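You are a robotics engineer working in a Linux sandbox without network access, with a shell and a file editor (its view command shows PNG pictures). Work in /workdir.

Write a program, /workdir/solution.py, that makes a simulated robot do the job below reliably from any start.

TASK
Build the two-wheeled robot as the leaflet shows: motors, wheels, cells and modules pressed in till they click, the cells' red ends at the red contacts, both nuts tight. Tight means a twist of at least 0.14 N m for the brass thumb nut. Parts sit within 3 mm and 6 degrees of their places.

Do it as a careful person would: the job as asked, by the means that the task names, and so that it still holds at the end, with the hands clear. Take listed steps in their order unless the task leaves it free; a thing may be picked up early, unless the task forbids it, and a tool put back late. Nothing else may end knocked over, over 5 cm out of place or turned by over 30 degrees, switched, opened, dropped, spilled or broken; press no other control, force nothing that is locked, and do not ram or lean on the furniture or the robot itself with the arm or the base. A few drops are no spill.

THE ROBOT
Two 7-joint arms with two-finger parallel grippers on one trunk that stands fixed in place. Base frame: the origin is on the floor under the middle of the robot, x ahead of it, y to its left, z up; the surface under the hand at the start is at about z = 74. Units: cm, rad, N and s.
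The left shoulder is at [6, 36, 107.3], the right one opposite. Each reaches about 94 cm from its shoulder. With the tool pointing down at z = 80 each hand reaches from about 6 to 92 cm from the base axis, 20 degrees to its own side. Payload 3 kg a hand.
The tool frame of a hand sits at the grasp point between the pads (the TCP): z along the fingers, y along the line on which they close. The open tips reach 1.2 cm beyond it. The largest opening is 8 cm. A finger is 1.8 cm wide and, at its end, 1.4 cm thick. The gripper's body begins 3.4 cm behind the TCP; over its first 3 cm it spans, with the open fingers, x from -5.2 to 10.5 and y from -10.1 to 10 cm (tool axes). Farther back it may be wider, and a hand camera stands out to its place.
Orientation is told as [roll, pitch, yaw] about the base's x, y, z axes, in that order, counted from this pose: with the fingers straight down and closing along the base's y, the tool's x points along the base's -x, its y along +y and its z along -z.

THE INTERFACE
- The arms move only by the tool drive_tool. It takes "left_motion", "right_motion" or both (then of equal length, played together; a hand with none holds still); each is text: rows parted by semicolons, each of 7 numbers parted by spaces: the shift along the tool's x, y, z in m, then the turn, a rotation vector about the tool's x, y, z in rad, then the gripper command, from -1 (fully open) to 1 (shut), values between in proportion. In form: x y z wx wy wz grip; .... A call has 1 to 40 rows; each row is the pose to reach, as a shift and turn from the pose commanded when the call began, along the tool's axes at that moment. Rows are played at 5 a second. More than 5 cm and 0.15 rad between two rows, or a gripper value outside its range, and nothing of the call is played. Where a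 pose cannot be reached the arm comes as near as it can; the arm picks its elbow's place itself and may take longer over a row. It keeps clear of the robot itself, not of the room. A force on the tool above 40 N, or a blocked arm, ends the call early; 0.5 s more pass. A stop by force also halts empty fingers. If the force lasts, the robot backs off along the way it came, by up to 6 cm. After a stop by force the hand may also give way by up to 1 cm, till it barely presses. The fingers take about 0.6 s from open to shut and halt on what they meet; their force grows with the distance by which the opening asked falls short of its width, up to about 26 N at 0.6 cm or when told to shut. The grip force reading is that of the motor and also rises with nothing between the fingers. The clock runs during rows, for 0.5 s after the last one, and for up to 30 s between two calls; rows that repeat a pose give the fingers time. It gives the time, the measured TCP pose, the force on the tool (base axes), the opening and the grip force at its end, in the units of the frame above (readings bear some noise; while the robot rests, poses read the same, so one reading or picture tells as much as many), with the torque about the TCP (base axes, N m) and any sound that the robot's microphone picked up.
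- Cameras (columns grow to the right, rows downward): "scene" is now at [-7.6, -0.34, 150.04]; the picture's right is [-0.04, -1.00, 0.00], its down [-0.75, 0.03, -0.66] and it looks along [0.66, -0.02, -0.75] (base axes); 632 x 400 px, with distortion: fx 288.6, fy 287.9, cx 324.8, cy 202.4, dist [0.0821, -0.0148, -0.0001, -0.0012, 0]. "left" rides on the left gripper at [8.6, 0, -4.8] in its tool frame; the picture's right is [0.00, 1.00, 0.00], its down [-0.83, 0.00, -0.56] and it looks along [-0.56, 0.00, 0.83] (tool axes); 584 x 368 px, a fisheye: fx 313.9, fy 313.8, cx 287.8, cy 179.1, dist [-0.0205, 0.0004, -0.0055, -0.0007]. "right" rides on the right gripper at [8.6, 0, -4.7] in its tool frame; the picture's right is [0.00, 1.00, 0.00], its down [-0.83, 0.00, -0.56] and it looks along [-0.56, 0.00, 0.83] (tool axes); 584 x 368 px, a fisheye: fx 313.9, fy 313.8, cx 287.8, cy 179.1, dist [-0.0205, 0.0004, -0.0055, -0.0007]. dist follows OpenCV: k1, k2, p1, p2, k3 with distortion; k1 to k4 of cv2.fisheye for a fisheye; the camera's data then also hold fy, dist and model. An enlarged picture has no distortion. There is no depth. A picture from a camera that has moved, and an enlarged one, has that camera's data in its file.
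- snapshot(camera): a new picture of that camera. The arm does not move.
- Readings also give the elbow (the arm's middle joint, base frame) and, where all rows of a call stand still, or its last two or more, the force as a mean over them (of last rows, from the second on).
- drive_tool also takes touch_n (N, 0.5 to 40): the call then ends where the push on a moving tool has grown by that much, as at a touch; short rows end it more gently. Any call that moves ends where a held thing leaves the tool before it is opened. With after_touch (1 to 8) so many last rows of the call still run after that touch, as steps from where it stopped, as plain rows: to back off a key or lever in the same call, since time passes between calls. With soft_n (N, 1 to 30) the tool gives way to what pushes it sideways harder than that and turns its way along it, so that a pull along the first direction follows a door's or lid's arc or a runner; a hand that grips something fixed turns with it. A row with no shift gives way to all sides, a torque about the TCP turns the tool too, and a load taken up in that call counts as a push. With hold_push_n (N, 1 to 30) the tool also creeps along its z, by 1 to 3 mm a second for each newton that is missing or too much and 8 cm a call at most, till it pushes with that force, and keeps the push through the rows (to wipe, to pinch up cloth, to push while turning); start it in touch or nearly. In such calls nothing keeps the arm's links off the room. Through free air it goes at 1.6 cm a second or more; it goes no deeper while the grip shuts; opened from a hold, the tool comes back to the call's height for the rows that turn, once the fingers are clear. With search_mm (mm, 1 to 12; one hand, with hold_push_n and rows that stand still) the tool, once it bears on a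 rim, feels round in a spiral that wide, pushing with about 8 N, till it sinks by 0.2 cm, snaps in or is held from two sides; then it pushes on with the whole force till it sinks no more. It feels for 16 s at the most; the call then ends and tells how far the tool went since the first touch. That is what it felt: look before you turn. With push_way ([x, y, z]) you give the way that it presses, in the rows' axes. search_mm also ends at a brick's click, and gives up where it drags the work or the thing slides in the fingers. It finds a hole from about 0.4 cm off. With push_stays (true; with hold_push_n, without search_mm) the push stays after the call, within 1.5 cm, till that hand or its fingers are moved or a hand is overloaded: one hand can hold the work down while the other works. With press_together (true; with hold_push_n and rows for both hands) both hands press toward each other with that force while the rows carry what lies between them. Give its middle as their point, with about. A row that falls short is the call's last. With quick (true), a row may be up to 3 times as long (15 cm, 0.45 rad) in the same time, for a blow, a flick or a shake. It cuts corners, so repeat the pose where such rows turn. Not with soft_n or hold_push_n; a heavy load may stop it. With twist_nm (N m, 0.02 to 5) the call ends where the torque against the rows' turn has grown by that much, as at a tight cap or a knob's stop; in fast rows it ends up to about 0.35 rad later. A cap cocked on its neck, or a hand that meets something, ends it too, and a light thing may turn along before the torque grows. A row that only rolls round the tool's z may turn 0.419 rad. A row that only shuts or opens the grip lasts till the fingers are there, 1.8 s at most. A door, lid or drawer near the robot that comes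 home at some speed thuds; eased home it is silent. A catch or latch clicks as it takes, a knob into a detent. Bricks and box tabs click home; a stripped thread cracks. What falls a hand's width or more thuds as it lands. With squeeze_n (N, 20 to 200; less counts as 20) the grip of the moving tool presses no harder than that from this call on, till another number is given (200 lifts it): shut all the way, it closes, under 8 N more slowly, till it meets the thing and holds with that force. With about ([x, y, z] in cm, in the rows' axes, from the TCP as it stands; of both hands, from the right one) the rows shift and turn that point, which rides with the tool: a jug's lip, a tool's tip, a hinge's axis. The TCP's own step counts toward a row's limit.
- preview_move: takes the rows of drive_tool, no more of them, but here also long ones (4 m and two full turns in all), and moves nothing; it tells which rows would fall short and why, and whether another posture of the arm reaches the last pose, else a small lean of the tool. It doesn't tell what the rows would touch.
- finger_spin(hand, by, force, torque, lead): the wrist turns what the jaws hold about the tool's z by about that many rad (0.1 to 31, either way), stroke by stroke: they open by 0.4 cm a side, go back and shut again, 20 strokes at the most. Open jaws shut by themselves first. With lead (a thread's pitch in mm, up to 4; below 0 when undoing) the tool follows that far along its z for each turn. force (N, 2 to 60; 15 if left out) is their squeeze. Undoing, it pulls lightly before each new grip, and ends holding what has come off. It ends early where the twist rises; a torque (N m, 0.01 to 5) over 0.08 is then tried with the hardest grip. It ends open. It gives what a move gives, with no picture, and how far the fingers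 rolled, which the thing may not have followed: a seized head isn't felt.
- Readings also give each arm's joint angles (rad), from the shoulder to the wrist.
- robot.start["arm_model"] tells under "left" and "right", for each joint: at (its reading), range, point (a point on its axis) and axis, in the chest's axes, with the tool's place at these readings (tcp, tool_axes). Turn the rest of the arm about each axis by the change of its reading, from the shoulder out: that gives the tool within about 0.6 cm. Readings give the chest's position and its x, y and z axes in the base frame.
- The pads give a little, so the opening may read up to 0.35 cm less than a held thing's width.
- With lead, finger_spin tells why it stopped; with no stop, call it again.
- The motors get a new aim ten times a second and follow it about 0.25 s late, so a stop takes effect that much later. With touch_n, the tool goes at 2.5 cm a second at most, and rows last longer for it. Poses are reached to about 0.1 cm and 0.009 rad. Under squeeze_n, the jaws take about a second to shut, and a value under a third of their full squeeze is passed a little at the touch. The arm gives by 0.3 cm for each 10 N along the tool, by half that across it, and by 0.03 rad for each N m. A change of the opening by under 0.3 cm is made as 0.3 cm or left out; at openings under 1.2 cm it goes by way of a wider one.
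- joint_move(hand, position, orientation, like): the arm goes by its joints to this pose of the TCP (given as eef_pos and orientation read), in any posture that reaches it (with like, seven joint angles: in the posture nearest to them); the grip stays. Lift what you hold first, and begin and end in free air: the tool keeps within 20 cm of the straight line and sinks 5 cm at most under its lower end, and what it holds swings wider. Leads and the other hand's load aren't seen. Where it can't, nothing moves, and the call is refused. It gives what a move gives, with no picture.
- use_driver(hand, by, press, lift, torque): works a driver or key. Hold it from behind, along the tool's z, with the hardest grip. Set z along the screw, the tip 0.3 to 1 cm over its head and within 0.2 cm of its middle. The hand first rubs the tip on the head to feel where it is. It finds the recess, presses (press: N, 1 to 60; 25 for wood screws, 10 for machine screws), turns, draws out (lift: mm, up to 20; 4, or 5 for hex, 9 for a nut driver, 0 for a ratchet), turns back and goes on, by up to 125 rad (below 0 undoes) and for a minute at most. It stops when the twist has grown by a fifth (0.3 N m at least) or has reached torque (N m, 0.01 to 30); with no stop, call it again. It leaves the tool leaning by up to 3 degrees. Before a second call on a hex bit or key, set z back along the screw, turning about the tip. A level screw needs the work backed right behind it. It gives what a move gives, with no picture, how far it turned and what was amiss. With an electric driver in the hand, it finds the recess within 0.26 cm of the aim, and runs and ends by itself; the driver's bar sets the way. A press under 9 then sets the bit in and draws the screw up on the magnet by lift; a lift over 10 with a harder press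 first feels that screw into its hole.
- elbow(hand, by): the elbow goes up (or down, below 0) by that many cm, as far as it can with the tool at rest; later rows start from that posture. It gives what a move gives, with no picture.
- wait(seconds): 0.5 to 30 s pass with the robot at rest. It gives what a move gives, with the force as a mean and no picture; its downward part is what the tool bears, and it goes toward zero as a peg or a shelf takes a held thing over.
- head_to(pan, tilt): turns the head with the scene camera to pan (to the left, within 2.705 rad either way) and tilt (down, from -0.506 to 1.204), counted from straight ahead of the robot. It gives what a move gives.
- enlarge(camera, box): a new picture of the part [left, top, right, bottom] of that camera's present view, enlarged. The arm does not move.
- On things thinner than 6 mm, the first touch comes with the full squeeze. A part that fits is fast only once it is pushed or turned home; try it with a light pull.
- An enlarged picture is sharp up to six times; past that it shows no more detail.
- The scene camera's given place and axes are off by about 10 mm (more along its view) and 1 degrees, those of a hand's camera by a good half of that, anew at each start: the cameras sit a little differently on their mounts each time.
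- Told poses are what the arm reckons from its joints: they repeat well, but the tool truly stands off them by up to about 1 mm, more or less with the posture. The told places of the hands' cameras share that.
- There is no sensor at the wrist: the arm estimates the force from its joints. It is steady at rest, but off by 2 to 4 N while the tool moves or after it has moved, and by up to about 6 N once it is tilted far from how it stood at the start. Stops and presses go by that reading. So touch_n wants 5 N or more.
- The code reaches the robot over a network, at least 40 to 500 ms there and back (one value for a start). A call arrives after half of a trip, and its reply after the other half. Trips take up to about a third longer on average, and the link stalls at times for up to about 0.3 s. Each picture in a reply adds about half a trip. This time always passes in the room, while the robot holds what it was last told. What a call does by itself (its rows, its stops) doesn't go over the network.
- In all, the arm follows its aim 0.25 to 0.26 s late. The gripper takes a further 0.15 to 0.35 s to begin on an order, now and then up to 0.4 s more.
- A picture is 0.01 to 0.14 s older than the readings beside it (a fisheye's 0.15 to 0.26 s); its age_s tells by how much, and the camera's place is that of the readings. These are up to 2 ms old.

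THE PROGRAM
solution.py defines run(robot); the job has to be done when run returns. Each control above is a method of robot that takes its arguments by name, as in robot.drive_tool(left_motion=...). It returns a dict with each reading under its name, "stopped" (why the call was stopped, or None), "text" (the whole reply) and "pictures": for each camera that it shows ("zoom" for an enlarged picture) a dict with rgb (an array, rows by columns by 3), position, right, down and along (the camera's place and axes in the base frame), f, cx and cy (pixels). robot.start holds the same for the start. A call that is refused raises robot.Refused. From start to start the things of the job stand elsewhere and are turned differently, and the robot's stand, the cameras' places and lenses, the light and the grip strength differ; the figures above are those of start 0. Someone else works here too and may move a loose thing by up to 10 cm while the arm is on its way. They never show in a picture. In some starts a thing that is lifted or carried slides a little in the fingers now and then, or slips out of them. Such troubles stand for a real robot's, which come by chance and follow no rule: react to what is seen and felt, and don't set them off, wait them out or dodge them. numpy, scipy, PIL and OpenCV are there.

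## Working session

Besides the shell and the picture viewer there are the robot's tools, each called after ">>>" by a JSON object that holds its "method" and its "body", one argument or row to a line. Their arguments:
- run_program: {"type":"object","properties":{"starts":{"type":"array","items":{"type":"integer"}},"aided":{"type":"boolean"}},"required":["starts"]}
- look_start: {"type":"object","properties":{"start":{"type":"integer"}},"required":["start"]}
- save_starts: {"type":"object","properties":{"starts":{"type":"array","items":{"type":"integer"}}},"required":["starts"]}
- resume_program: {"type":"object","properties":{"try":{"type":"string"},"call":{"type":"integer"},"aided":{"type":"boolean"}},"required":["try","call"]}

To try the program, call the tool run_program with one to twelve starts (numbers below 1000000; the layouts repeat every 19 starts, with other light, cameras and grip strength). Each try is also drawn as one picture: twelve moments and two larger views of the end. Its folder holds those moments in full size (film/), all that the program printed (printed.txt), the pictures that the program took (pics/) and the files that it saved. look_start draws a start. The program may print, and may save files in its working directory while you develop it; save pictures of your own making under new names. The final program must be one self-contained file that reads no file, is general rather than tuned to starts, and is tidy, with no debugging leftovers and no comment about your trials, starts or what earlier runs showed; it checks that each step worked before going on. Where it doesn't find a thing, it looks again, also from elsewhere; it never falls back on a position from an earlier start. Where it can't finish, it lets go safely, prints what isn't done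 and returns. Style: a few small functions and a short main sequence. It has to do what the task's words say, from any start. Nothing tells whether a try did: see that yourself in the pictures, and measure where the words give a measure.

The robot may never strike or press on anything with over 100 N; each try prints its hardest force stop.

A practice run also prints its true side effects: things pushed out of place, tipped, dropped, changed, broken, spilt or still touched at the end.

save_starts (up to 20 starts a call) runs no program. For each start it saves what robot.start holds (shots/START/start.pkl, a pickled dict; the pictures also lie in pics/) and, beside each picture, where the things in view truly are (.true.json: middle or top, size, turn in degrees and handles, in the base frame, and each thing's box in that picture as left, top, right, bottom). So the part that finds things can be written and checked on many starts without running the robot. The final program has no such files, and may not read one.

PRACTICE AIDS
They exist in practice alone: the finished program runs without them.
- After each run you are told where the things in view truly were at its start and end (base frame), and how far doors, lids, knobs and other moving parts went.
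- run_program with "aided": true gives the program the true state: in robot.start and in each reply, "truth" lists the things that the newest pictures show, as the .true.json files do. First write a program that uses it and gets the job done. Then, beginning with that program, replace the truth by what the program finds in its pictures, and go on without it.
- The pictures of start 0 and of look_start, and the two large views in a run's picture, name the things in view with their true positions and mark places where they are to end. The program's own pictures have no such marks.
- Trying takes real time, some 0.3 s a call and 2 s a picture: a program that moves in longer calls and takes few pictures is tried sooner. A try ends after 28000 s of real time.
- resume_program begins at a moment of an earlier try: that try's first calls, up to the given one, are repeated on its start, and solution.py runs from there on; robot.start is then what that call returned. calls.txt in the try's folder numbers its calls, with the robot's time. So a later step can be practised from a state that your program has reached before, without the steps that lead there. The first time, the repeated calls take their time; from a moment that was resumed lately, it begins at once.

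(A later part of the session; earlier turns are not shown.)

>>> {"method": "run_program", "body": {
  "starts": [133,134,135,136,137,138,139,140,141,142,143,144],
  "aided": false
}}

```text
start 133: the program ran to its end; ended at 1523 s after 638 calls; force stops 0; side effects: none; picture: runs/035_start133/film.png
truly, at the start (base frame, cm): tall spacer middle [81.4, 1.0, 75.4], turned 143.0 degrees; tall spacer middle [52.0, 11.5, 75.4], turned -16.0 degrees; carrier deck middle [77.7, -19.6, 75.5], turned -90.0 degrees; yellow drive motor middle [56.1, 17.9, 75.1], turned -102.0 degrees; drive wheel middle [71.5, 19.0, 77.0], turned 90.0 degrees; blue drive motor middle [47.5, -0.9, 75.1], turned -11.0 degrees; drive wheel middle [71.5, -11.0, 77.0], turned 90.0 degrees; long battery cell middle [46.4, 24.1, 74.9], turned -146.0 degrees; long battery cell middle [78.1, 35.3, 74.9], turned 161.0 degrees; brass thumb nut middle [75.6, 25.7, 74.8], turned -127.0 degrees; brass thumb nut middle [84.8, 35.8, 74.8], turned 134.0 degrees; buzzer module middle [64.4, -10.5, 74.9], turned -103.0 degrees; main controller module middle [50.8, -21.5, 74.6], turned 14.0 degrees; motor driver module middle [58.3, -24.6, 75.0], turned -61.0 degrees; screen module middle [63.9, -21.7, 74.6], turned -90.0 degrees; distance sensor middle [79.7, -10.7, 74.8], turned -103.0 degrees
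truly, at the end (base frame, cm): tall spacer middle [67.4, 3.9, 78.5], turned 35.0 degrees; tall spacer middle [61.6, 3.9, 78.5], turned -87.0 degrees; carrier deck middle [64.4, 3.9, 80.4], turned -90.0 degrees; yellow drive motor middle [64.6, 7.4, 78.2], turned -90.0 degrees; drive wheel middle [62.5, 9.5, 78.2], turned 179.0 degrees; blue drive motor middle [64.6, 0.6, 78.2], turned -90.0 degrees; drive wheel middle [62.5, -1.6, 78.2], turned 178.0 degrees; long battery cell middle [72.8, 4.0, 78.0], turned -90.0 degrees; long battery cell middle [69.7, 4.0, 78.0], turned -90.0 degrees; brass thumb nut middle [61.6, 4.0, 80.9], turned -136.0 degrees; brass thumb nut middle [67.4, 4.0, 80.9], turned 133.0 degrees; buzzer module middle [61.1, 0.7, 81.0], turned -90.0 degrees; main controller module middle [64.5, 3.9, 80.8], turned -90.0 degrees; motor driver module middle [68.8, 6.9, 81.1], turned -90.0 degrees; screen module middle [68.8, 1.1, 80.8], turned -90.0 degrees; distance sensor middle [59.2, 3.9, 81.6], turned -90.0 degrees
blue motor: it slipped out of the fingers
sensor: it slipped out of the fingers

start 134: the program ran to its end; ended at 1520 s after 612 calls; force stops 0; side effects: none; picture: runs/035_start134/film.png
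truly, at the start (base frame, cm): tall spacer middle [42.9, 23.2, 75.4], turned 43.0 degrees; tall spacer middle [76.2, 0.3, 75.4], turned -68.0 degrees; carrier deck middle [70.5, -26.8, 75.7], turned -84.0 degrees; yellow drive motor middle [49.3, 12.1, 75.1], turned 50.0 degrees; drive wheel middle [66.5, 14.0, 77.0], turned 90.0 degrees; blue drive motor middle [40.3, -7.0, 75.1], turned 69.0 degrees; drive wheel middle [66.5, -16.0, 77.0], turned 90.0 degrees; long battery cell middle [39.9, 11.9, 74.9], turned 2.0 degrees; long battery cell middle [57.3, 23.5, 75.2], turned -90.0 degrees; brass thumb nut middle [73.5, 8.8, 74.8], turned -177.0 degrees; brass thumb nut middle [61.6, 26.1, 74.8], turned -156.0 degrees; buzzer module middle [77.9, -4.5, 74.9], turned -45.0 degrees; main controller module middle [60.3, -41.3, 74.6], turned 28.0 degrees; motor driver module middle [51.5, -32.4, 75.0], turned -118.0 degrees; screen module middle [47.4, -8.7, 74.6], turned 104.0 degrees; distance sensor middle [58.7, 15.0, 74.8], turned -29.0 degrees
truly, at the end (base frame, cm): tall spacer middle [56.7, -0.9, 78.5], turned -39.0 degrees; tall spacer middle [62.4, -0.9, 78.5], turned -147.0 degrees; carrier deck middle [59.5, -1.0, 80.4], turned -91.0 degrees; yellow drive motor middle [59.6, 2.4, 78.2], turned -90.0 degrees; drive wheel middle [57.5, 4.6, 78.2], turned 1.0 degrees; blue drive motor middle [59.6, -4.4, 78.2], turned -90.0 degrees; drive wheel middle [57.6, -6.5, 78.2], turned 162.0 degrees; long battery cell middle [64.7, -1.0, 78.0], turned -90.0 degrees; long battery cell middle [67.8, -1.0, 78.0], turned -90.0 degrees; brass thumb nut middle [62.4, -1.0, 80.9], turned 171.0 degrees; brass thumb nut middle [56.6, -1.0, 80.9], turned -161.0 degrees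; buzzer module middle [56.1, -4.1, 81.0], turned -91.0 degrees; main controller module middle [59.6, -1.0, 80.8], turned -91.0 degrees; motor driver module middle [63.9, 2.0, 81.1], turned -91.0 degrees; screen module middle [63.8, -3.8, 80.8], turned -91.0 degrees; distance sensor middle [54.3, -0.9, 81.6], turned -91.0 degrees
cell: it slipped out of the fingers
cell: it is not where it was

start 135: the program ran to its end; ended at 1628 s after 620 calls; force stops 0; side effects: none; picture: runs/035_start135/film.png
truly, at the start (base frame, cm): tall spacer middle [43.5, 25.3, 75.4], turned -129.0 degrees; tall spacer middle [78.9, 4.3, 75.4], turned 114.0 degrees; carrier deck middle [75.5, -25.1, 75.7], turned -95.0 degrees; yellow drive motor middle [54.3, 12.1, 75.1], turned 75.0 degrees; drive wheel middle [71.5, 14.0, 77.0], turned 90.0 degrees; blue drive motor middle [59.5, -14.4, 75.1], turned -163.0 degrees; drive wheel middle [71.5, -16.0, 77.0], turned 90.0 degrees; long battery cell middle [38.9, 12.5, 74.9], turned 116.0 degrees; long battery cell middle [68.0, 22.6, 74.9], turned 129.0 degrees; brass thumb nut middle [63.5, 10.4, 74.8], turned 22.0 degrees; brass thumb nut middle [87.9, 25.4, 74.8], turned -64.0 degrees; buzzer module middle [79.2, -2.0, 74.9], turned 39.0 degrees; main controller module middle [44.3, -30.4, 74.6], turned 150.0 degrees; motor driver module middle [55.9, -29.5, 75.0], turned 179.0 degrees; screen module middle [53.5, -18.7, 74.6], turned -44.0 degrees; distance sensor middle [49.5, -1.2, 74.8], turned 154.0 degrees
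truly, at the end (base frame, cm): tall spacer middle [61.6, -0.9, 78.5], turned 151.0 degrees; tall spacer middle [67.3, -1.1, 78.5], turned 34.0 degrees; carrier deck middle [64.3, -1.0, 80.4], turned -90.0 degrees; yellow drive motor middle [64.6, 2.4, 78.2], turned -90.0 degrees; drive wheel middle [62.5, 4.5, 78.2], turned 61.0 degrees; blue drive motor middle [64.6, -4.4, 78.2], turned -90.0 degrees; drive wheel middle [62.5, -6.6, 78.2], turned 2.0 degrees; long battery cell middle [72.8, -1.0, 78.0], turned -90.0 degrees; long battery cell middle [69.7, -1.0, 78.0], turned -90.0 degrees; brass thumb nut middle [61.6, -1.0, 80.9], turned 80.0 degrees; brass thumb nut middle [67.4, -1.0, 80.9], turned 98.0 degrees; buzzer module middle [61.0, -4.1, 81.0], turned -90.0 degrees; main controller module middle [64.4, -1.0, 80.8], turned -90.0 degrees; motor driver module middle [68.7, 2.0, 81.1], turned -90.0 degrees; screen module middle [68.7, -3.8, 80.8], turned -90.0 degrees; distance sensor middle [59.2, -0.9, 81.6], turned -90.0 degrees
cell: it slipped out of the fingers
deck: it slipped out of the fingers

start 136: the program ran to its end; ended at 1486 s after 590 calls; force stops 0; side effects: none; picture: runs/035_start136/film.png
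truly, at the start (base frame, cm): tall spacer middle [67.9, 16.1, 75.4], turned 94.0 degrees; tall spacer middle [52.9, 30.0, 75.4], turned -72.0 degrees; carrier deck middle [75.7, -31.5, 75.7], turned -85.0 degrees; yellow drive motor middle [47.1, -5.0, 75.1], turned 110.0 degrees; drive wheel middle [71.5, 9.0, 77.0], turned 90.0 degrees; blue drive motor middle [67.8, -15.3, 75.1], turned -100.0 degrees; drive wheel middle [71.5, -21.0, 77.0], turned 90.0 degrees; long battery cell middle [60.4, 8.8, 74.9], turned -177.0 degrees; long battery cell middle [73.9, 16.9, 74.9], turned -167.0 degrees; brass thumb nut middle [82.4, 9.1, 74.8], turned -71.0 degrees; brass thumb nut middle [83.4, 24.0, 74.8], turned -65.0 degrees; buzzer module middle [80.8, -8.0, 74.9], turned 65.0 degrees; main controller module middle [45.9, -32.7, 74.6], turned 118.0 degrees; motor driver module middle [53.7, -27.7, 75.0], turned -105.0 degrees; screen module middle [77.8, -13.9, 74.6], turned -172.0 degrees; distance sensor middle [60.0, -15.7, 74.8], turned 112.0 degrees
truly, at the end (base frame, cm): tall spacer middle [67.3, -6.1, 78.5], turned 24.0 degrees; tall spacer middle [61.6, -6.0, 78.5], turned -140.0 degrees; carrier deck middle [64.4, -6.1, 80.4], turned -90.0 degrees; yellow drive motor middle [64.6, -2.6, 78.2], turned -90.0 degrees; drive wheel middle [62.5, -0.5, 78.2], turned 0.0 degrees; blue drive motor middle [64.6, -9.4, 78.2], turned -90.0 degrees; drive wheel middle [62.5, -11.6, 78.2], turned 179.0 degrees; long battery cell middle [69.7, -6.0, 78.0], turned -90.0 degrees; long battery cell middle [72.8, -6.0, 78.0], turned -90.0 degrees; brass thumb nut middle [67.4, -6.0, 80.9], turned -67.0 degrees; brass thumb nut middle [61.6, -6.0, 80.9], turned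 -79.0 degrees; buzzer module middle [61.0, -9.2, 81.0], turned -90.0 degrees; main controller module middle [64.5, -6.1, 80.8], turned -90.0 degrees; motor driver module middle [68.8, -3.1, 81.1], turned -90.0 degrees; screen module middle [68.7, -8.9, 80.8], turned -90.0 degrees; distance sensor middle [59.2, -6.0, 81.6], turned -90.0 degrees
buzzer: it is not where it was
sensor: it is not where it was

start 137: the program ran to its end; ended at 1336 s after 556 calls; force stops 0; side effects: none; picture: runs/035_start137/film.png
truly, at the start (base frame, cm): tall spacer middle [48.8, 18.6, 75.4], turned 168.0 degrees; tall spacer middle [78.2, 25.7, 75.4], turned -82.0 degrees; carrier deck middle [67.5, -24.7, 75.5], turned -96.0 degrees; yellow drive motor middle [58.7, 11.8, 75.1], turned 52.0 degrees; drive wheel middle [66.5, 14.0, 77.0], turned 90.0 degrees; blue drive motor middle [44.2, -4.4, 75.1], turned -171.0 degrees; drive wheel middle [66.5, -16.0, 77.0], turned 90.0 degrees; long battery cell middle [44.1, 28.5, 74.9], turned 3.0 degrees; long battery cell middle [54.0, 32.8, 74.9], turned 93.0 degrees; brass thumb nut middle [66.2, 20.1, 74.8], turned 56.0 degrees; brass thumb nut middle [61.4, 28.7, 74.8], turned -32.0 degrees; buzzer module middle [78.1, -8.1, 74.9], turned -2.0 degrees; main controller module middle [40.9, -13.0, 74.6], turned 81.0 degrees; motor driver module middle [49.3, -16.9, 75.0], turned 34.0 degrees; screen module middle [52.0, -22.8, 74.6], turned 42.0 degrees; distance sensor middle [36.3, -28.4, 74.8], turned 103.0 degrees
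truly, at the end (base frame, cm): tall spacer middle [62.3, -1.0, 78.5], turned 91.0 degrees; tall spacer middle [56.5, -1.0, 78.5], turned -148.0 degrees; carrier deck middle [59.3, -1.0, 80.4], turned -90.0 degrees; yellow drive motor middle [59.6, 2.4, 78.2], turned -90.0 degrees; drive wheel middle [57.5, 4.6, 78.2], turned 0.0 degrees; blue drive motor middle [59.6, -4.4, 78.2], turned -90.0 degrees; drive wheel middle [57.5, -6.5, 78.2], turned 1.0 degrees; long battery cell middle [64.7, -1.0, 78.0], turned -90.0 degrees; long battery cell middle [67.8, -1.0, 78.0], turned -90.0 degrees; brass thumb nut middle [62.4, -1.0, 80.9], turned 42.0 degrees; brass thumb nut middle [56.6, -1.0, 80.9], turned -41.0 degrees; buzzer module middle [56.0, -4.2, 81.0], turned -91.0 degrees; main controller module middle [59.4, -1.0, 80.8], turned -90.0 degrees; motor driver module middle [63.7, 2.0, 81.1], turned -90.0 degrees; screen module middle [63.7, -3.8, 80.8], turned -90.0 degrees; distance sensor middle [54.1, -1.0, 81.6], turned -90.0 degrees
wheel: it slipped out of the fingers
deck: it slipped out of the fingers

start 138: the program ran to its end; ended at 2021 s after 799 calls; force stops 0; side effects: none; picture: runs/035_start138/film.png
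truly, at the start (base frame, cm): tall spacer middle [78.6, -13.5, 75.4], turned 159.0 degrees; tall spacer middle [57.9, 6.9, 75.4], turned -129.0 degrees; carrier deck middle [70.6, -25.1, 75.7], turned -94.0 degrees; yellow drive motor middle [37.5, 5.3, 75.1], turned -121.0 degrees; drive wheel middle [66.5, 14.0, 77.0], turned 90.0 degrees; blue drive motor middle [56.7, -14.6, 75.1], turned 115.0 degrees; drive wheel middle [66.5, -16.0, 77.0], turned 90.0 degrees; long battery cell middle [40.9, 30.0, 74.9], turned -113.0 degrees; long battery cell middle [46.6, 5.5, 74.9], turned -59.0 degrees; brass thumb nut middle [78.5, 16.6, 74.8], turned -35.0 degrees; brass thumb nut middle [79.0, 30.5, 74.8], turned -104.0 degrees; buzzer module middle [76.1, -7.3, 74.9], turned 43.0 degrees; main controller module middle [38.3, -18.7, 74.6], turned -119.0 degrees; motor driver module middle [45.4, -29.5, 75.0], turned -96.0 degrees; screen module middle [51.4, -22.6, 74.6], turned -54.0 degrees; distance sensor middle [41.4, -4.7, 74.8], turned -60.0 degrees
truly, at the end (base frame, cm): tall spacer middle [56.6, -1.0, 78.5], turned -124.0 degrees; tall spacer middle [62.4, -1.0, 78.5], turned 68.0 degrees; carrier deck middle [59.4, -1.0, 80.4], turned -90.0 degrees; yellow drive motor middle [59.6, 2.4, 78.2], turned -90.0 degrees; drive wheel middle [57.5, 4.5, 78.2], turned 175.0 degrees; blue drive motor middle [59.6, -4.4, 78.2], turned -90.0 degrees; drive wheel middle [57.5, -6.6, 78.2], turned 177.0 degrees; long battery cell middle [67.8, -1.0, 78.0], turned -91.0 degrees; long battery cell middle [64.7, -1.0, 78.0], turned -90.0 degrees; brass thumb nut middle [62.4, -1.0, 80.9], turned -1.0 degrees; brass thumb nut middle [56.6, -1.0, 80.9], turned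 -114.0 degrees; buzzer module middle [56.1, -4.2, 81.0], turned -91.0 degrees; main controller module middle [59.5, -1.0, 80.8], turned -90.0 degrees; motor driver module middle [63.8, 2.0, 81.1], turned -90.0 degrees; screen module middle [63.8, -3.8, 80.8], turned -90.0 degrees; distance sensor middle [54.2, -1.0, 81.6], turned -90.0 degrees
blue motor: it slipped out of the fingers
spacer: it slipped out of the fingers
spacer: it has slid too far in the fingers
spacer: it is not where it was
spacer: it is not where it was
nut: it slipped out of the fingers

start 139: the program ran to its end; ended at 1497 s after 608 calls; force stops 0; side effects: none; picture: runs/035_start139/film.png
truly, at the start (base frame, cm): tall spacer middle [76.3, 46.0, 75.4], turned -45.0 degrees; tall spacer middle [81.0, 43.6, 75.4], turned -41.0 degrees; carrier deck middle [75.3, -18.0, 75.7], turned -76.0 degrees; yellow drive motor middle [55.0, 20.1, 75.1], turned -148.0 degrees; drive wheel middle [71.5, 24.0, 77.0], turned 90.0 degrees; blue drive motor middle [49.9, 4.9, 75.1], turned -35.0 degrees; drive wheel middle [71.5, -6.0, 77.0], turned 90.0 degrees; long battery cell middle [57.7, 33.5, 75.2], turned -90.0 degrees; long battery cell middle [73.7, 30.8, 74.9], turned -135.0 degrees; brass thumb nut middle [80.9, 16.6, 74.8], turned -3.0 degrees; brass thumb nut middle [78.8, 38.8, 74.8], turned 156.0 degrees; buzzer module middle [78.7, -0.8, 74.9], turned 18.0 degrees; main controller module middle [49.5, -15.1, 74.6], turned -40.0 degrees; motor driver module middle [64.7, -28.5, 75.0], turned 65.0 degrees; screen module middle [60.8, -17.8, 74.6], turned -38.0 degrees; distance sensor middle [79.2, 4.6, 74.8], turned 29.0 degrees
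truly, at the end (base frame, cm): tall spacer middle [61.6, 9.0, 78.5], turned -114.0 degrees; tall spacer middle [67.4, 9.0, 78.5], turned -115.0 degrees; carrier deck middle [64.4, 9.0, 80.4], turned -90.0 degrees; yellow drive motor middle [64.6, 12.4, 78.2], turned -90.0 degrees; drive wheel middle [62.5, 14.6, 78.2], turned 0.0 degrees; blue drive motor middle [64.6, 5.6, 78.2], turned -90.0 degrees; drive wheel middle [62.5, 3.4, 78.2], turned 175.0 degrees; long battery cell middle [72.8, 9.0, 78.0], turned -90.0 degrees; long battery cell middle [69.7, 9.0, 78.0], turned -90.0 degrees; brass thumb nut middle [67.4, 9.0, 80.9], turned -5.0 degrees; brass thumb nut middle [61.6, 9.0, 80.9], turned 142.0 degrees; buzzer module middle [61.1, 5.8, 81.0], turned -90.0 degrees; main controller module middle [64.5, 9.0, 80.8], turned -90.0 degrees; motor driver module middle [68.8, 12.0, 81.1], turned -90.0 degrees; screen module middle [68.8, 6.2, 80.8], turned -90.0 degrees; distance sensor middle [59.2, 9.0, 81.6], turned -90.0 degrees
driver: it slipped out of the fingers
buzzer: it was not gripped as meant
sensor: it is not seen in the fingers

start 140: the program ran to its end; ended at 1956 s after 732 calls; force stops 0; side effects: none; picture: runs/035_start140/film.png
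truly, at the start (base frame, cm): tall spacer middle [75.2, 5.6, 75.4], turned 24.0 degrees; tall spacer middle [79.1, 5.1, 75.4], turned -58.0 degrees; carrier deck middle [70.2, -26.1, 75.7], turned -106.0 degrees; yellow drive motor middle [44.5, 3.2, 75.1], turned 108.0 degrees; drive wheel middle [66.5, 14.0, 77.0], turned 90.0 degrees; blue drive motor middle [54.6, -10.5, 75.1], turned -23.0 degrees; drive wheel middle [66.5, -16.0, 77.0], turned 90.0 degrees; long battery cell middle [52.7, 23.5, 75.2], turned -90.0 degrees; long battery cell middle [69.9, 31.8, 74.9], turned -149.0 degrees; brass thumb nut middle [72.2, 17.8, 74.8], turned 26.0 degrees; brass thumb nut middle [84.7, 26.7, 74.8], turned 85.0 degrees; buzzer module middle [68.3, -10.3, 74.9], turned 52.0 degrees; main controller module middle [51.6, -20.0, 74.6], turned -68.0 degrees; motor driver module middle [58.8, -29.2, 75.0], turned -14.0 degrees; screen module middle [49.3, -12.2, 74.6], turned -109.0 degrees; distance sensor middle [53.4, -31.0, 74.8], turned -172.0 degrees
truly, at the end (base frame, cm): tall spacer middle [56.7, -1.0, 78.5], turned -50.0 degrees; tall spacer middle [62.4, -1.1, 78.5], turned -129.0 degrees; carrier deck middle [59.4, -1.1, 80.4], turned -90.0 degrees; yellow drive motor middle [59.6, 2.4, 78.2], turned -90.0 degrees; drive wheel middle [57.5, 4.5, 78.2], turned 1.0 degrees; blue drive motor middle [59.6, -4.4, 78.2], turned -90.0 degrees; drive wheel middle [57.5, -6.6, 78.2], turned 1.0 degrees; long battery cell middle [67.8, -1.0, 78.0], turned -90.0 degrees; long battery cell middle [64.7, -1.0, 78.0], turned -90.0 degrees; brass thumb nut middle [56.6, -1.0, 80.9], turned 10.0 degrees; brass thumb nut middle [62.4, -1.0, 80.9], turned 90.0 degrees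; buzzer module middle [56.1, -4.3, 81.0], turned -89.0 degrees; main controller module middle [59.5, -1.1, 80.8], turned -90.0 degrees; motor driver module middle [63.8, 1.9, 81.1], turned -90.0 degrees; screen module middle [63.8, -3.9, 80.8], turned -90.0 degrees; distance sensor middle [54.2, -1.1, 81.6], turned -90.0 degrees
yellow motor: it slipped out of the fingers
blue motor: it slipped out of the fingers
blue motor: it is not where it was
blue motor: it slipped out of the fingers
cell: it slipped out of the fingers

start 141: the program ran to its end; ended at 1688 s after 662 calls; force stops 0; side effects: none; picture: runs/035_start141/film.png
truly, at the start (base frame, cm): tall spacer middle [83.3, 22.3, 75.4], turned 98.0 degrees; tall spacer middle [47.6, 28.4, 75.4], turned 26.0 degrees; carrier deck middle [75.5, -22.3, 75.7], turned -99.0 degrees; yellow drive motor middle [56.8, 19.6, 75.1], turned 23.0 degrees; drive wheel middle [71.5, 19.0, 77.0], turned 90.0 degrees; blue drive motor middle [61.7, -6.6, 75.1], turned -142.0 degrees; drive wheel middle [71.5, -11.0, 77.0], turned 90.0 degrees; long battery cell middle [45.4, 15.3, 74.9], turned -144.0 degrees; long battery cell middle [65.9, 13.2, 74.9], turned 172.0 degrees; brass thumb nut middle [73.6, 27.7, 74.8], turned -165.0 degrees; brass thumb nut middle [87.1, 31.5, 74.8], turned 146.0 degrees; buzzer module middle [81.5, 2.4, 74.9], turned 56.0 degrees; main controller module middle [47.0, -30.4, 74.6], turned 53.0 degrees; motor driver module middle [68.8, -31.0, 75.0], turned -123.0 degrees; screen module middle [62.1, -14.6, 74.6], turned 48.0 degrees; distance sensor middle [63.3, 18.6, 74.8], turned 143.0 degrees
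truly, at the end (base frame, cm): tall spacer middle [61.6, 4.1, 78.5], turned 23.0 degrees; tall spacer middle [67.3, 4.0, 78.5], turned 55.0 degrees; carrier deck middle [64.3, 4.0, 80.4], turned -90.0 degrees; yellow drive motor middle [64.6, 7.4, 78.2], turned -90.0 degrees; drive wheel middle [62.5, 9.5, 78.2], turned 1.0 degrees; blue drive motor middle [64.6, 0.6, 78.2], turned -90.0 degrees; drive wheel middle [62.5, -1.6, 78.2], turned 171.0 degrees; long battery cell middle [69.7, 4.0, 78.0], turned -90.0 degrees; long battery cell middle [72.8, 4.0, 78.0], turned -90.0 degrees; brass thumb nut middle [61.6, 4.0, 80.9], turned -177.0 degrees; brass thumb nut middle [67.4, 4.0, 80.9], turned 129.0 degrees; buzzer module middle [61.0, 0.8, 81.0], turned -90.0 degrees; main controller module middle [64.4, 4.0, 80.8], turned -90.0 degrees; motor driver module middle [68.7, 7.0, 81.1], turned -90.0 degrees; screen module middle [68.7, 1.2, 80.8], turned -90.0 degrees; distance sensor middle [59.1, 4.0, 81.6], turned -90.0 degrees
yellow motor: it slipped out of the fingers
yellow motor: it is not where it was
spacer: it slipped out of the fingers

start 142: the program ran to its end; ended at 1617 s after 651 calls; force stops 0; side effects: none; picture: runs/035_start142/film.png
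truly, at the start (base frame, cm): tall spacer middle [79.9, 24.5, 75.4], turned 50.0 degrees; tall spacer middle [72.9, 14.0, 75.4], turned 18.0 degrees; carrier deck middle [80.0, -31.5, 75.7], turned -90.0 degrees; yellow drive motor middle [65.1, 8.2, 75.1], turned -178.0 degrees; drive wheel middle [76.5, 9.0, 77.0], turned 90.0 degrees; blue drive motor middle [66.3, -17.5, 75.1], turned -25.0 degrees; drive wheel middle [76.5, -21.0, 77.0], turned 90.0 degrees; long battery cell middle [44.7, 7.0, 74.9], turned 109.0 degrees; long battery cell middle [67.3, 18.5, 75.2], turned -90.0 degrees; brass thumb nut middle [79.1, 2.4, 74.8], turned -145.0 degrees; brass thumb nut middle [78.2, 14.7, 74.8], turned 77.0 degrees; buzzer module middle [82.3, -15.8, 74.9], turned -119.0 degrees; main controller module middle [66.6, -28.5, 74.6], turned 67.0 degrees; motor driver module middle [75.2, -40.5, 75.0], turned -26.0 degrees; screen module middle [59.4, -28.0, 74.6], turned -14.0 degrees; distance sensor middle [52.7, -35.3, 74.8], turned 128.0 degrees
truly, at the end (base frame, cm): tall spacer middle [66.6, -6.1, 78.5], turned -31.0 degrees; tall spacer middle [72.3, -6.0, 78.5], turned -58.0 degrees; carrier deck middle [69.3, -6.0, 80.4], turned -90.0 degrees; yellow drive motor middle [69.6, -2.6, 78.2], turned -90.0 degrees; drive wheel middle [67.5, -0.5, 78.2], turned 4.0 degrees; blue drive motor middle [69.6, -9.4, 78.2], turned -90.0 degrees; drive wheel middle [67.5, -11.6, 78.2], turned 179.0 degrees; long battery cell middle [74.7, -6.0, 78.0], turned -90.0 degrees; long battery cell middle [77.8, -6.0, 78.0], turned -90.0 degrees; brass thumb nut middle [66.6, -6.0, 80.9], turned 111.0 degrees; brass thumb nut middle [72.4, -6.0, 80.9], turned -3.0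 degrees; buzzer module middle [66.1, -9.2, 81.0], turned -88.0 degrees; main controller module middle [69.4, -6.0, 80.8], turned -90.0 degrees; motor driver module middle [73.7, -3.0, 81.1], turned -90.0 degrees; screen module middle [73.8, -8.8, 80.8], turned -90.0 degrees; distance sensor middle [64.2, -6.0, 81.6], turned -90.0 degrees
nut: it slipped out of the fingers

start 143: the program ran to its end; ended at 1587 s after 620 calls; force stops 0; side effects: none; picture: runs/035_start143/film.png
truly, at the start (base frame, cm): tall spacer middle [79.6, 15.1, 75.4], turned -10.0 degrees; tall spacer middle [53.5, 9.8, 75.4], turned -109.0 degrees; carrier deck middle [72.8, -30.1, 75.5], turned -91.0 degrees; yellow drive motor middle [43.2, -6.8, 75.1], turned -131.0 degrees; drive wheel middle [66.5, 9.0, 77.0], turned 90.0 degrees; blue drive motor middle [58.8, -13.9, 75.1], turned 78.0 degrees; drive wheel middle [66.5, -21.0, 77.0], turned 90.0 degrees; long battery cell middle [52.7, 18.5, 75.2], turned -90.0 degrees; long battery cell middle [57.3, 18.5, 75.2], turned -90.0 degrees; brass thumb nut middle [61.3, 23.8, 74.8], turned 58.0 degrees; brass thumb nut middle [70.8, 24.5, 74.8], turned -93.0 degrees; buzzer module middle [81.2, -15.8, 74.9], turned -19.0 degrees; main controller module middle [39.0, -22.0, 74.6], turned 169.0 degrees; motor driver module middle [59.7, -35.9, 75.0], turned 168.0 degrees; screen module middle [59.0, -25.5, 74.6], turned -74.0 degrees; distance sensor middle [42.6, -13.7, 74.8], turned -173.0 degrees
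truly, at the end (base frame, cm): tall spacer middle [56.6, -6.1, 78.5], turned -88.0 degrees; tall spacer middle [62.4, -6.1, 78.5], turned -159.0 degrees; carrier deck middle [59.4, -6.0, 80.4], turned -90.0 degrees; yellow drive motor middle [59.6, -2.6, 78.2], turned -90.0 degrees; drive wheel middle [57.5, -0.5, 78.2], turned 2.0 degrees; blue drive motor middle [59.6, -9.4, 78.2], turned -90.0 degrees; drive wheel middle [57.5, -11.6, 78.2], turned 178.0 degrees; long battery cell middle [64.7, -6.0, 78.0], turned -90.0 degrees; long battery cell middle [67.8, -6.0, 78.0], turned -90.0 degrees; brass thumb nut middle [62.4, -6.0, 80.9], turned 37.0 degrees; brass thumb nut middle [56.6, -6.0, 80.9], turned -109.0 degrees; buzzer module middle [56.1, -9.2, 81.0], turned -90.0 degrees; main controller module middle [59.5, -6.0, 80.8], turned -90.0 degrees; motor driver module middle [63.8, -3.1, 81.1], turned -90.0 degrees; screen module middle [63.8, -8.9, 80.8], turned -89.0 degrees; distance sensor middle [54.3, -6.0, 81.6], turned -90.0 degrees
blue motor: it slipped out of the fingers
blue motor: it was not gripped as meant

start 144: the program ran to its end; ended at 1434 s after 557 calls; force stops 0; side effects: none; picture: runs/035_start144/film.png
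truly, at the start (base frame, cm): tall spacer middle [76.7, 29.4, 75.4], turned -33.0 degrees; tall spacer middle [42.3, 9.3, 75.4], turned -169.0 degrees; carrier deck middle [70.7, -26.7, 75.7], turned -88.0 degrees; yellow drive motor middle [52.4, 11.2, 75.1], turned 165.0 degrees; drive wheel middle [66.5, 14.0, 77.0], turned 90.0 degrees; blue drive motor middle [47.8, -0.5, 75.1], turned 147.0 degrees; drive wheel middle [66.5, -16.0, 77.0], turned 90.0 degrees; long battery cell middle [39.6, 17.6, 74.9], turned 18.0 degrees; long battery cell middle [45.1, 33.5, 74.9], turned 152.0 degrees; brass thumb nut middle [82.2, 24.8, 74.8], turned 108.0 degrees; brass thumb nut middle [68.7, 29.5, 74.8], turned -12.0 degrees; buzzer module middle [65.2, 6.3, 74.9], turned -168.0 degrees; main controller module middle [50.4, -27.5, 74.6], turned 19.0 degrees; motor driver module middle [51.2, -15.5, 75.0], turned 120.0 degrees; screen module middle [60.0, -17.3, 74.6], turned 32.0 degrees; distance sensor middle [30.3, -24.5, 74.8], turned 110.0 degrees
truly, at the end (base frame, cm): tall spacer middle [56.6, -1.0, 78.5], turned -115.0 degrees; tall spacer middle [62.4, -1.0, 78.5], turned 114.0 degrees; carrier deck middle [59.3, -1.0, 80.4], turned -90.0 degrees; yellow drive motor middle [59.6, 2.4, 78.2], turned -90.0 degrees; drive wheel middle [57.5, 4.5, 78.2], turned 180.0 degrees; blue drive motor middle [59.6, -4.4, 78.2], turned -90.0 degrees; drive wheel middle [57.5, -6.6, 78.2], turned 180.0 degrees; long battery cell middle [67.8, -1.0, 78.0], turned -90.0 degrees; long battery cell middle [64.7, -1.0, 78.0], turned -90.0 degrees; brass thumb nut middle [62.4, -1.0, 80.9], turned 176.0 degrees; brass thumb nut middle [56.6, -1.0, 80.9], turned -21.0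 degrees; buzzer module middle [56.0, -4.2, 81.0], turned -90.0 degrees; main controller module middle [59.4, -1.0, 80.8], turned -90.0 degrees; motor driver module middle [63.7, 2.0, 81.1], turned -90.0 degrees; screen module middle [63.7, -3.8, 80.8], turned -90.0 degrees; distance sensor middle [54.1, -1.0, 81.6], turned -91.0 degrees
wheel: it slipped out of the fingers
```

View /workdir/runs/035_start138/film.png

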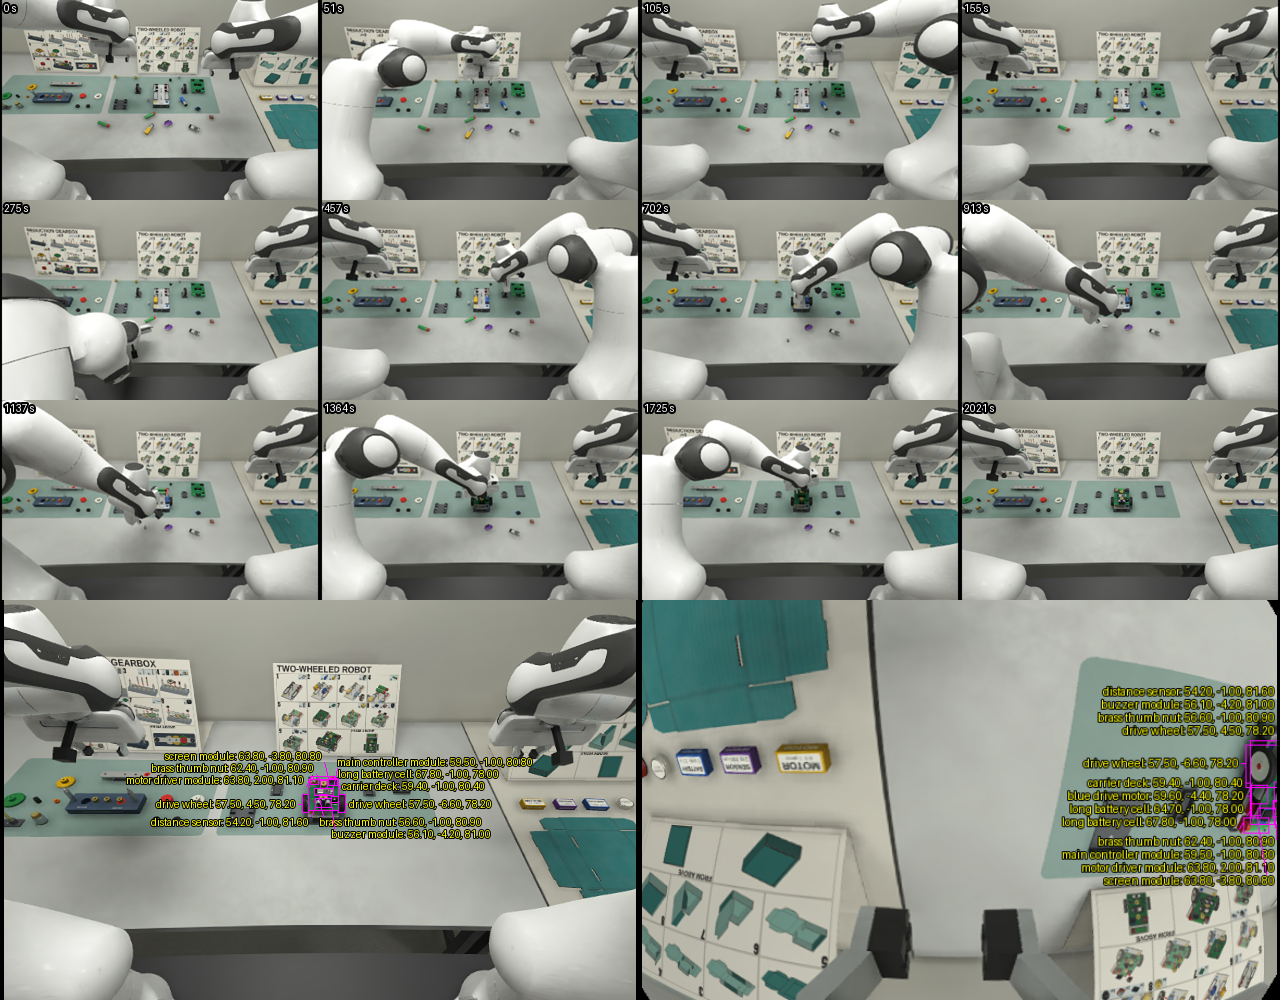

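```bash
cd /workdir; ls runs/035_start138/film
```

```text
00_0s.png
01_51s.png
02_105s.png
03_155s.png
04_275s.png
05_457s.png
06_702s.png
07_913s.png
08_1137s.png
09_1364s.png
10_1725s.png
11_2021s.png
```

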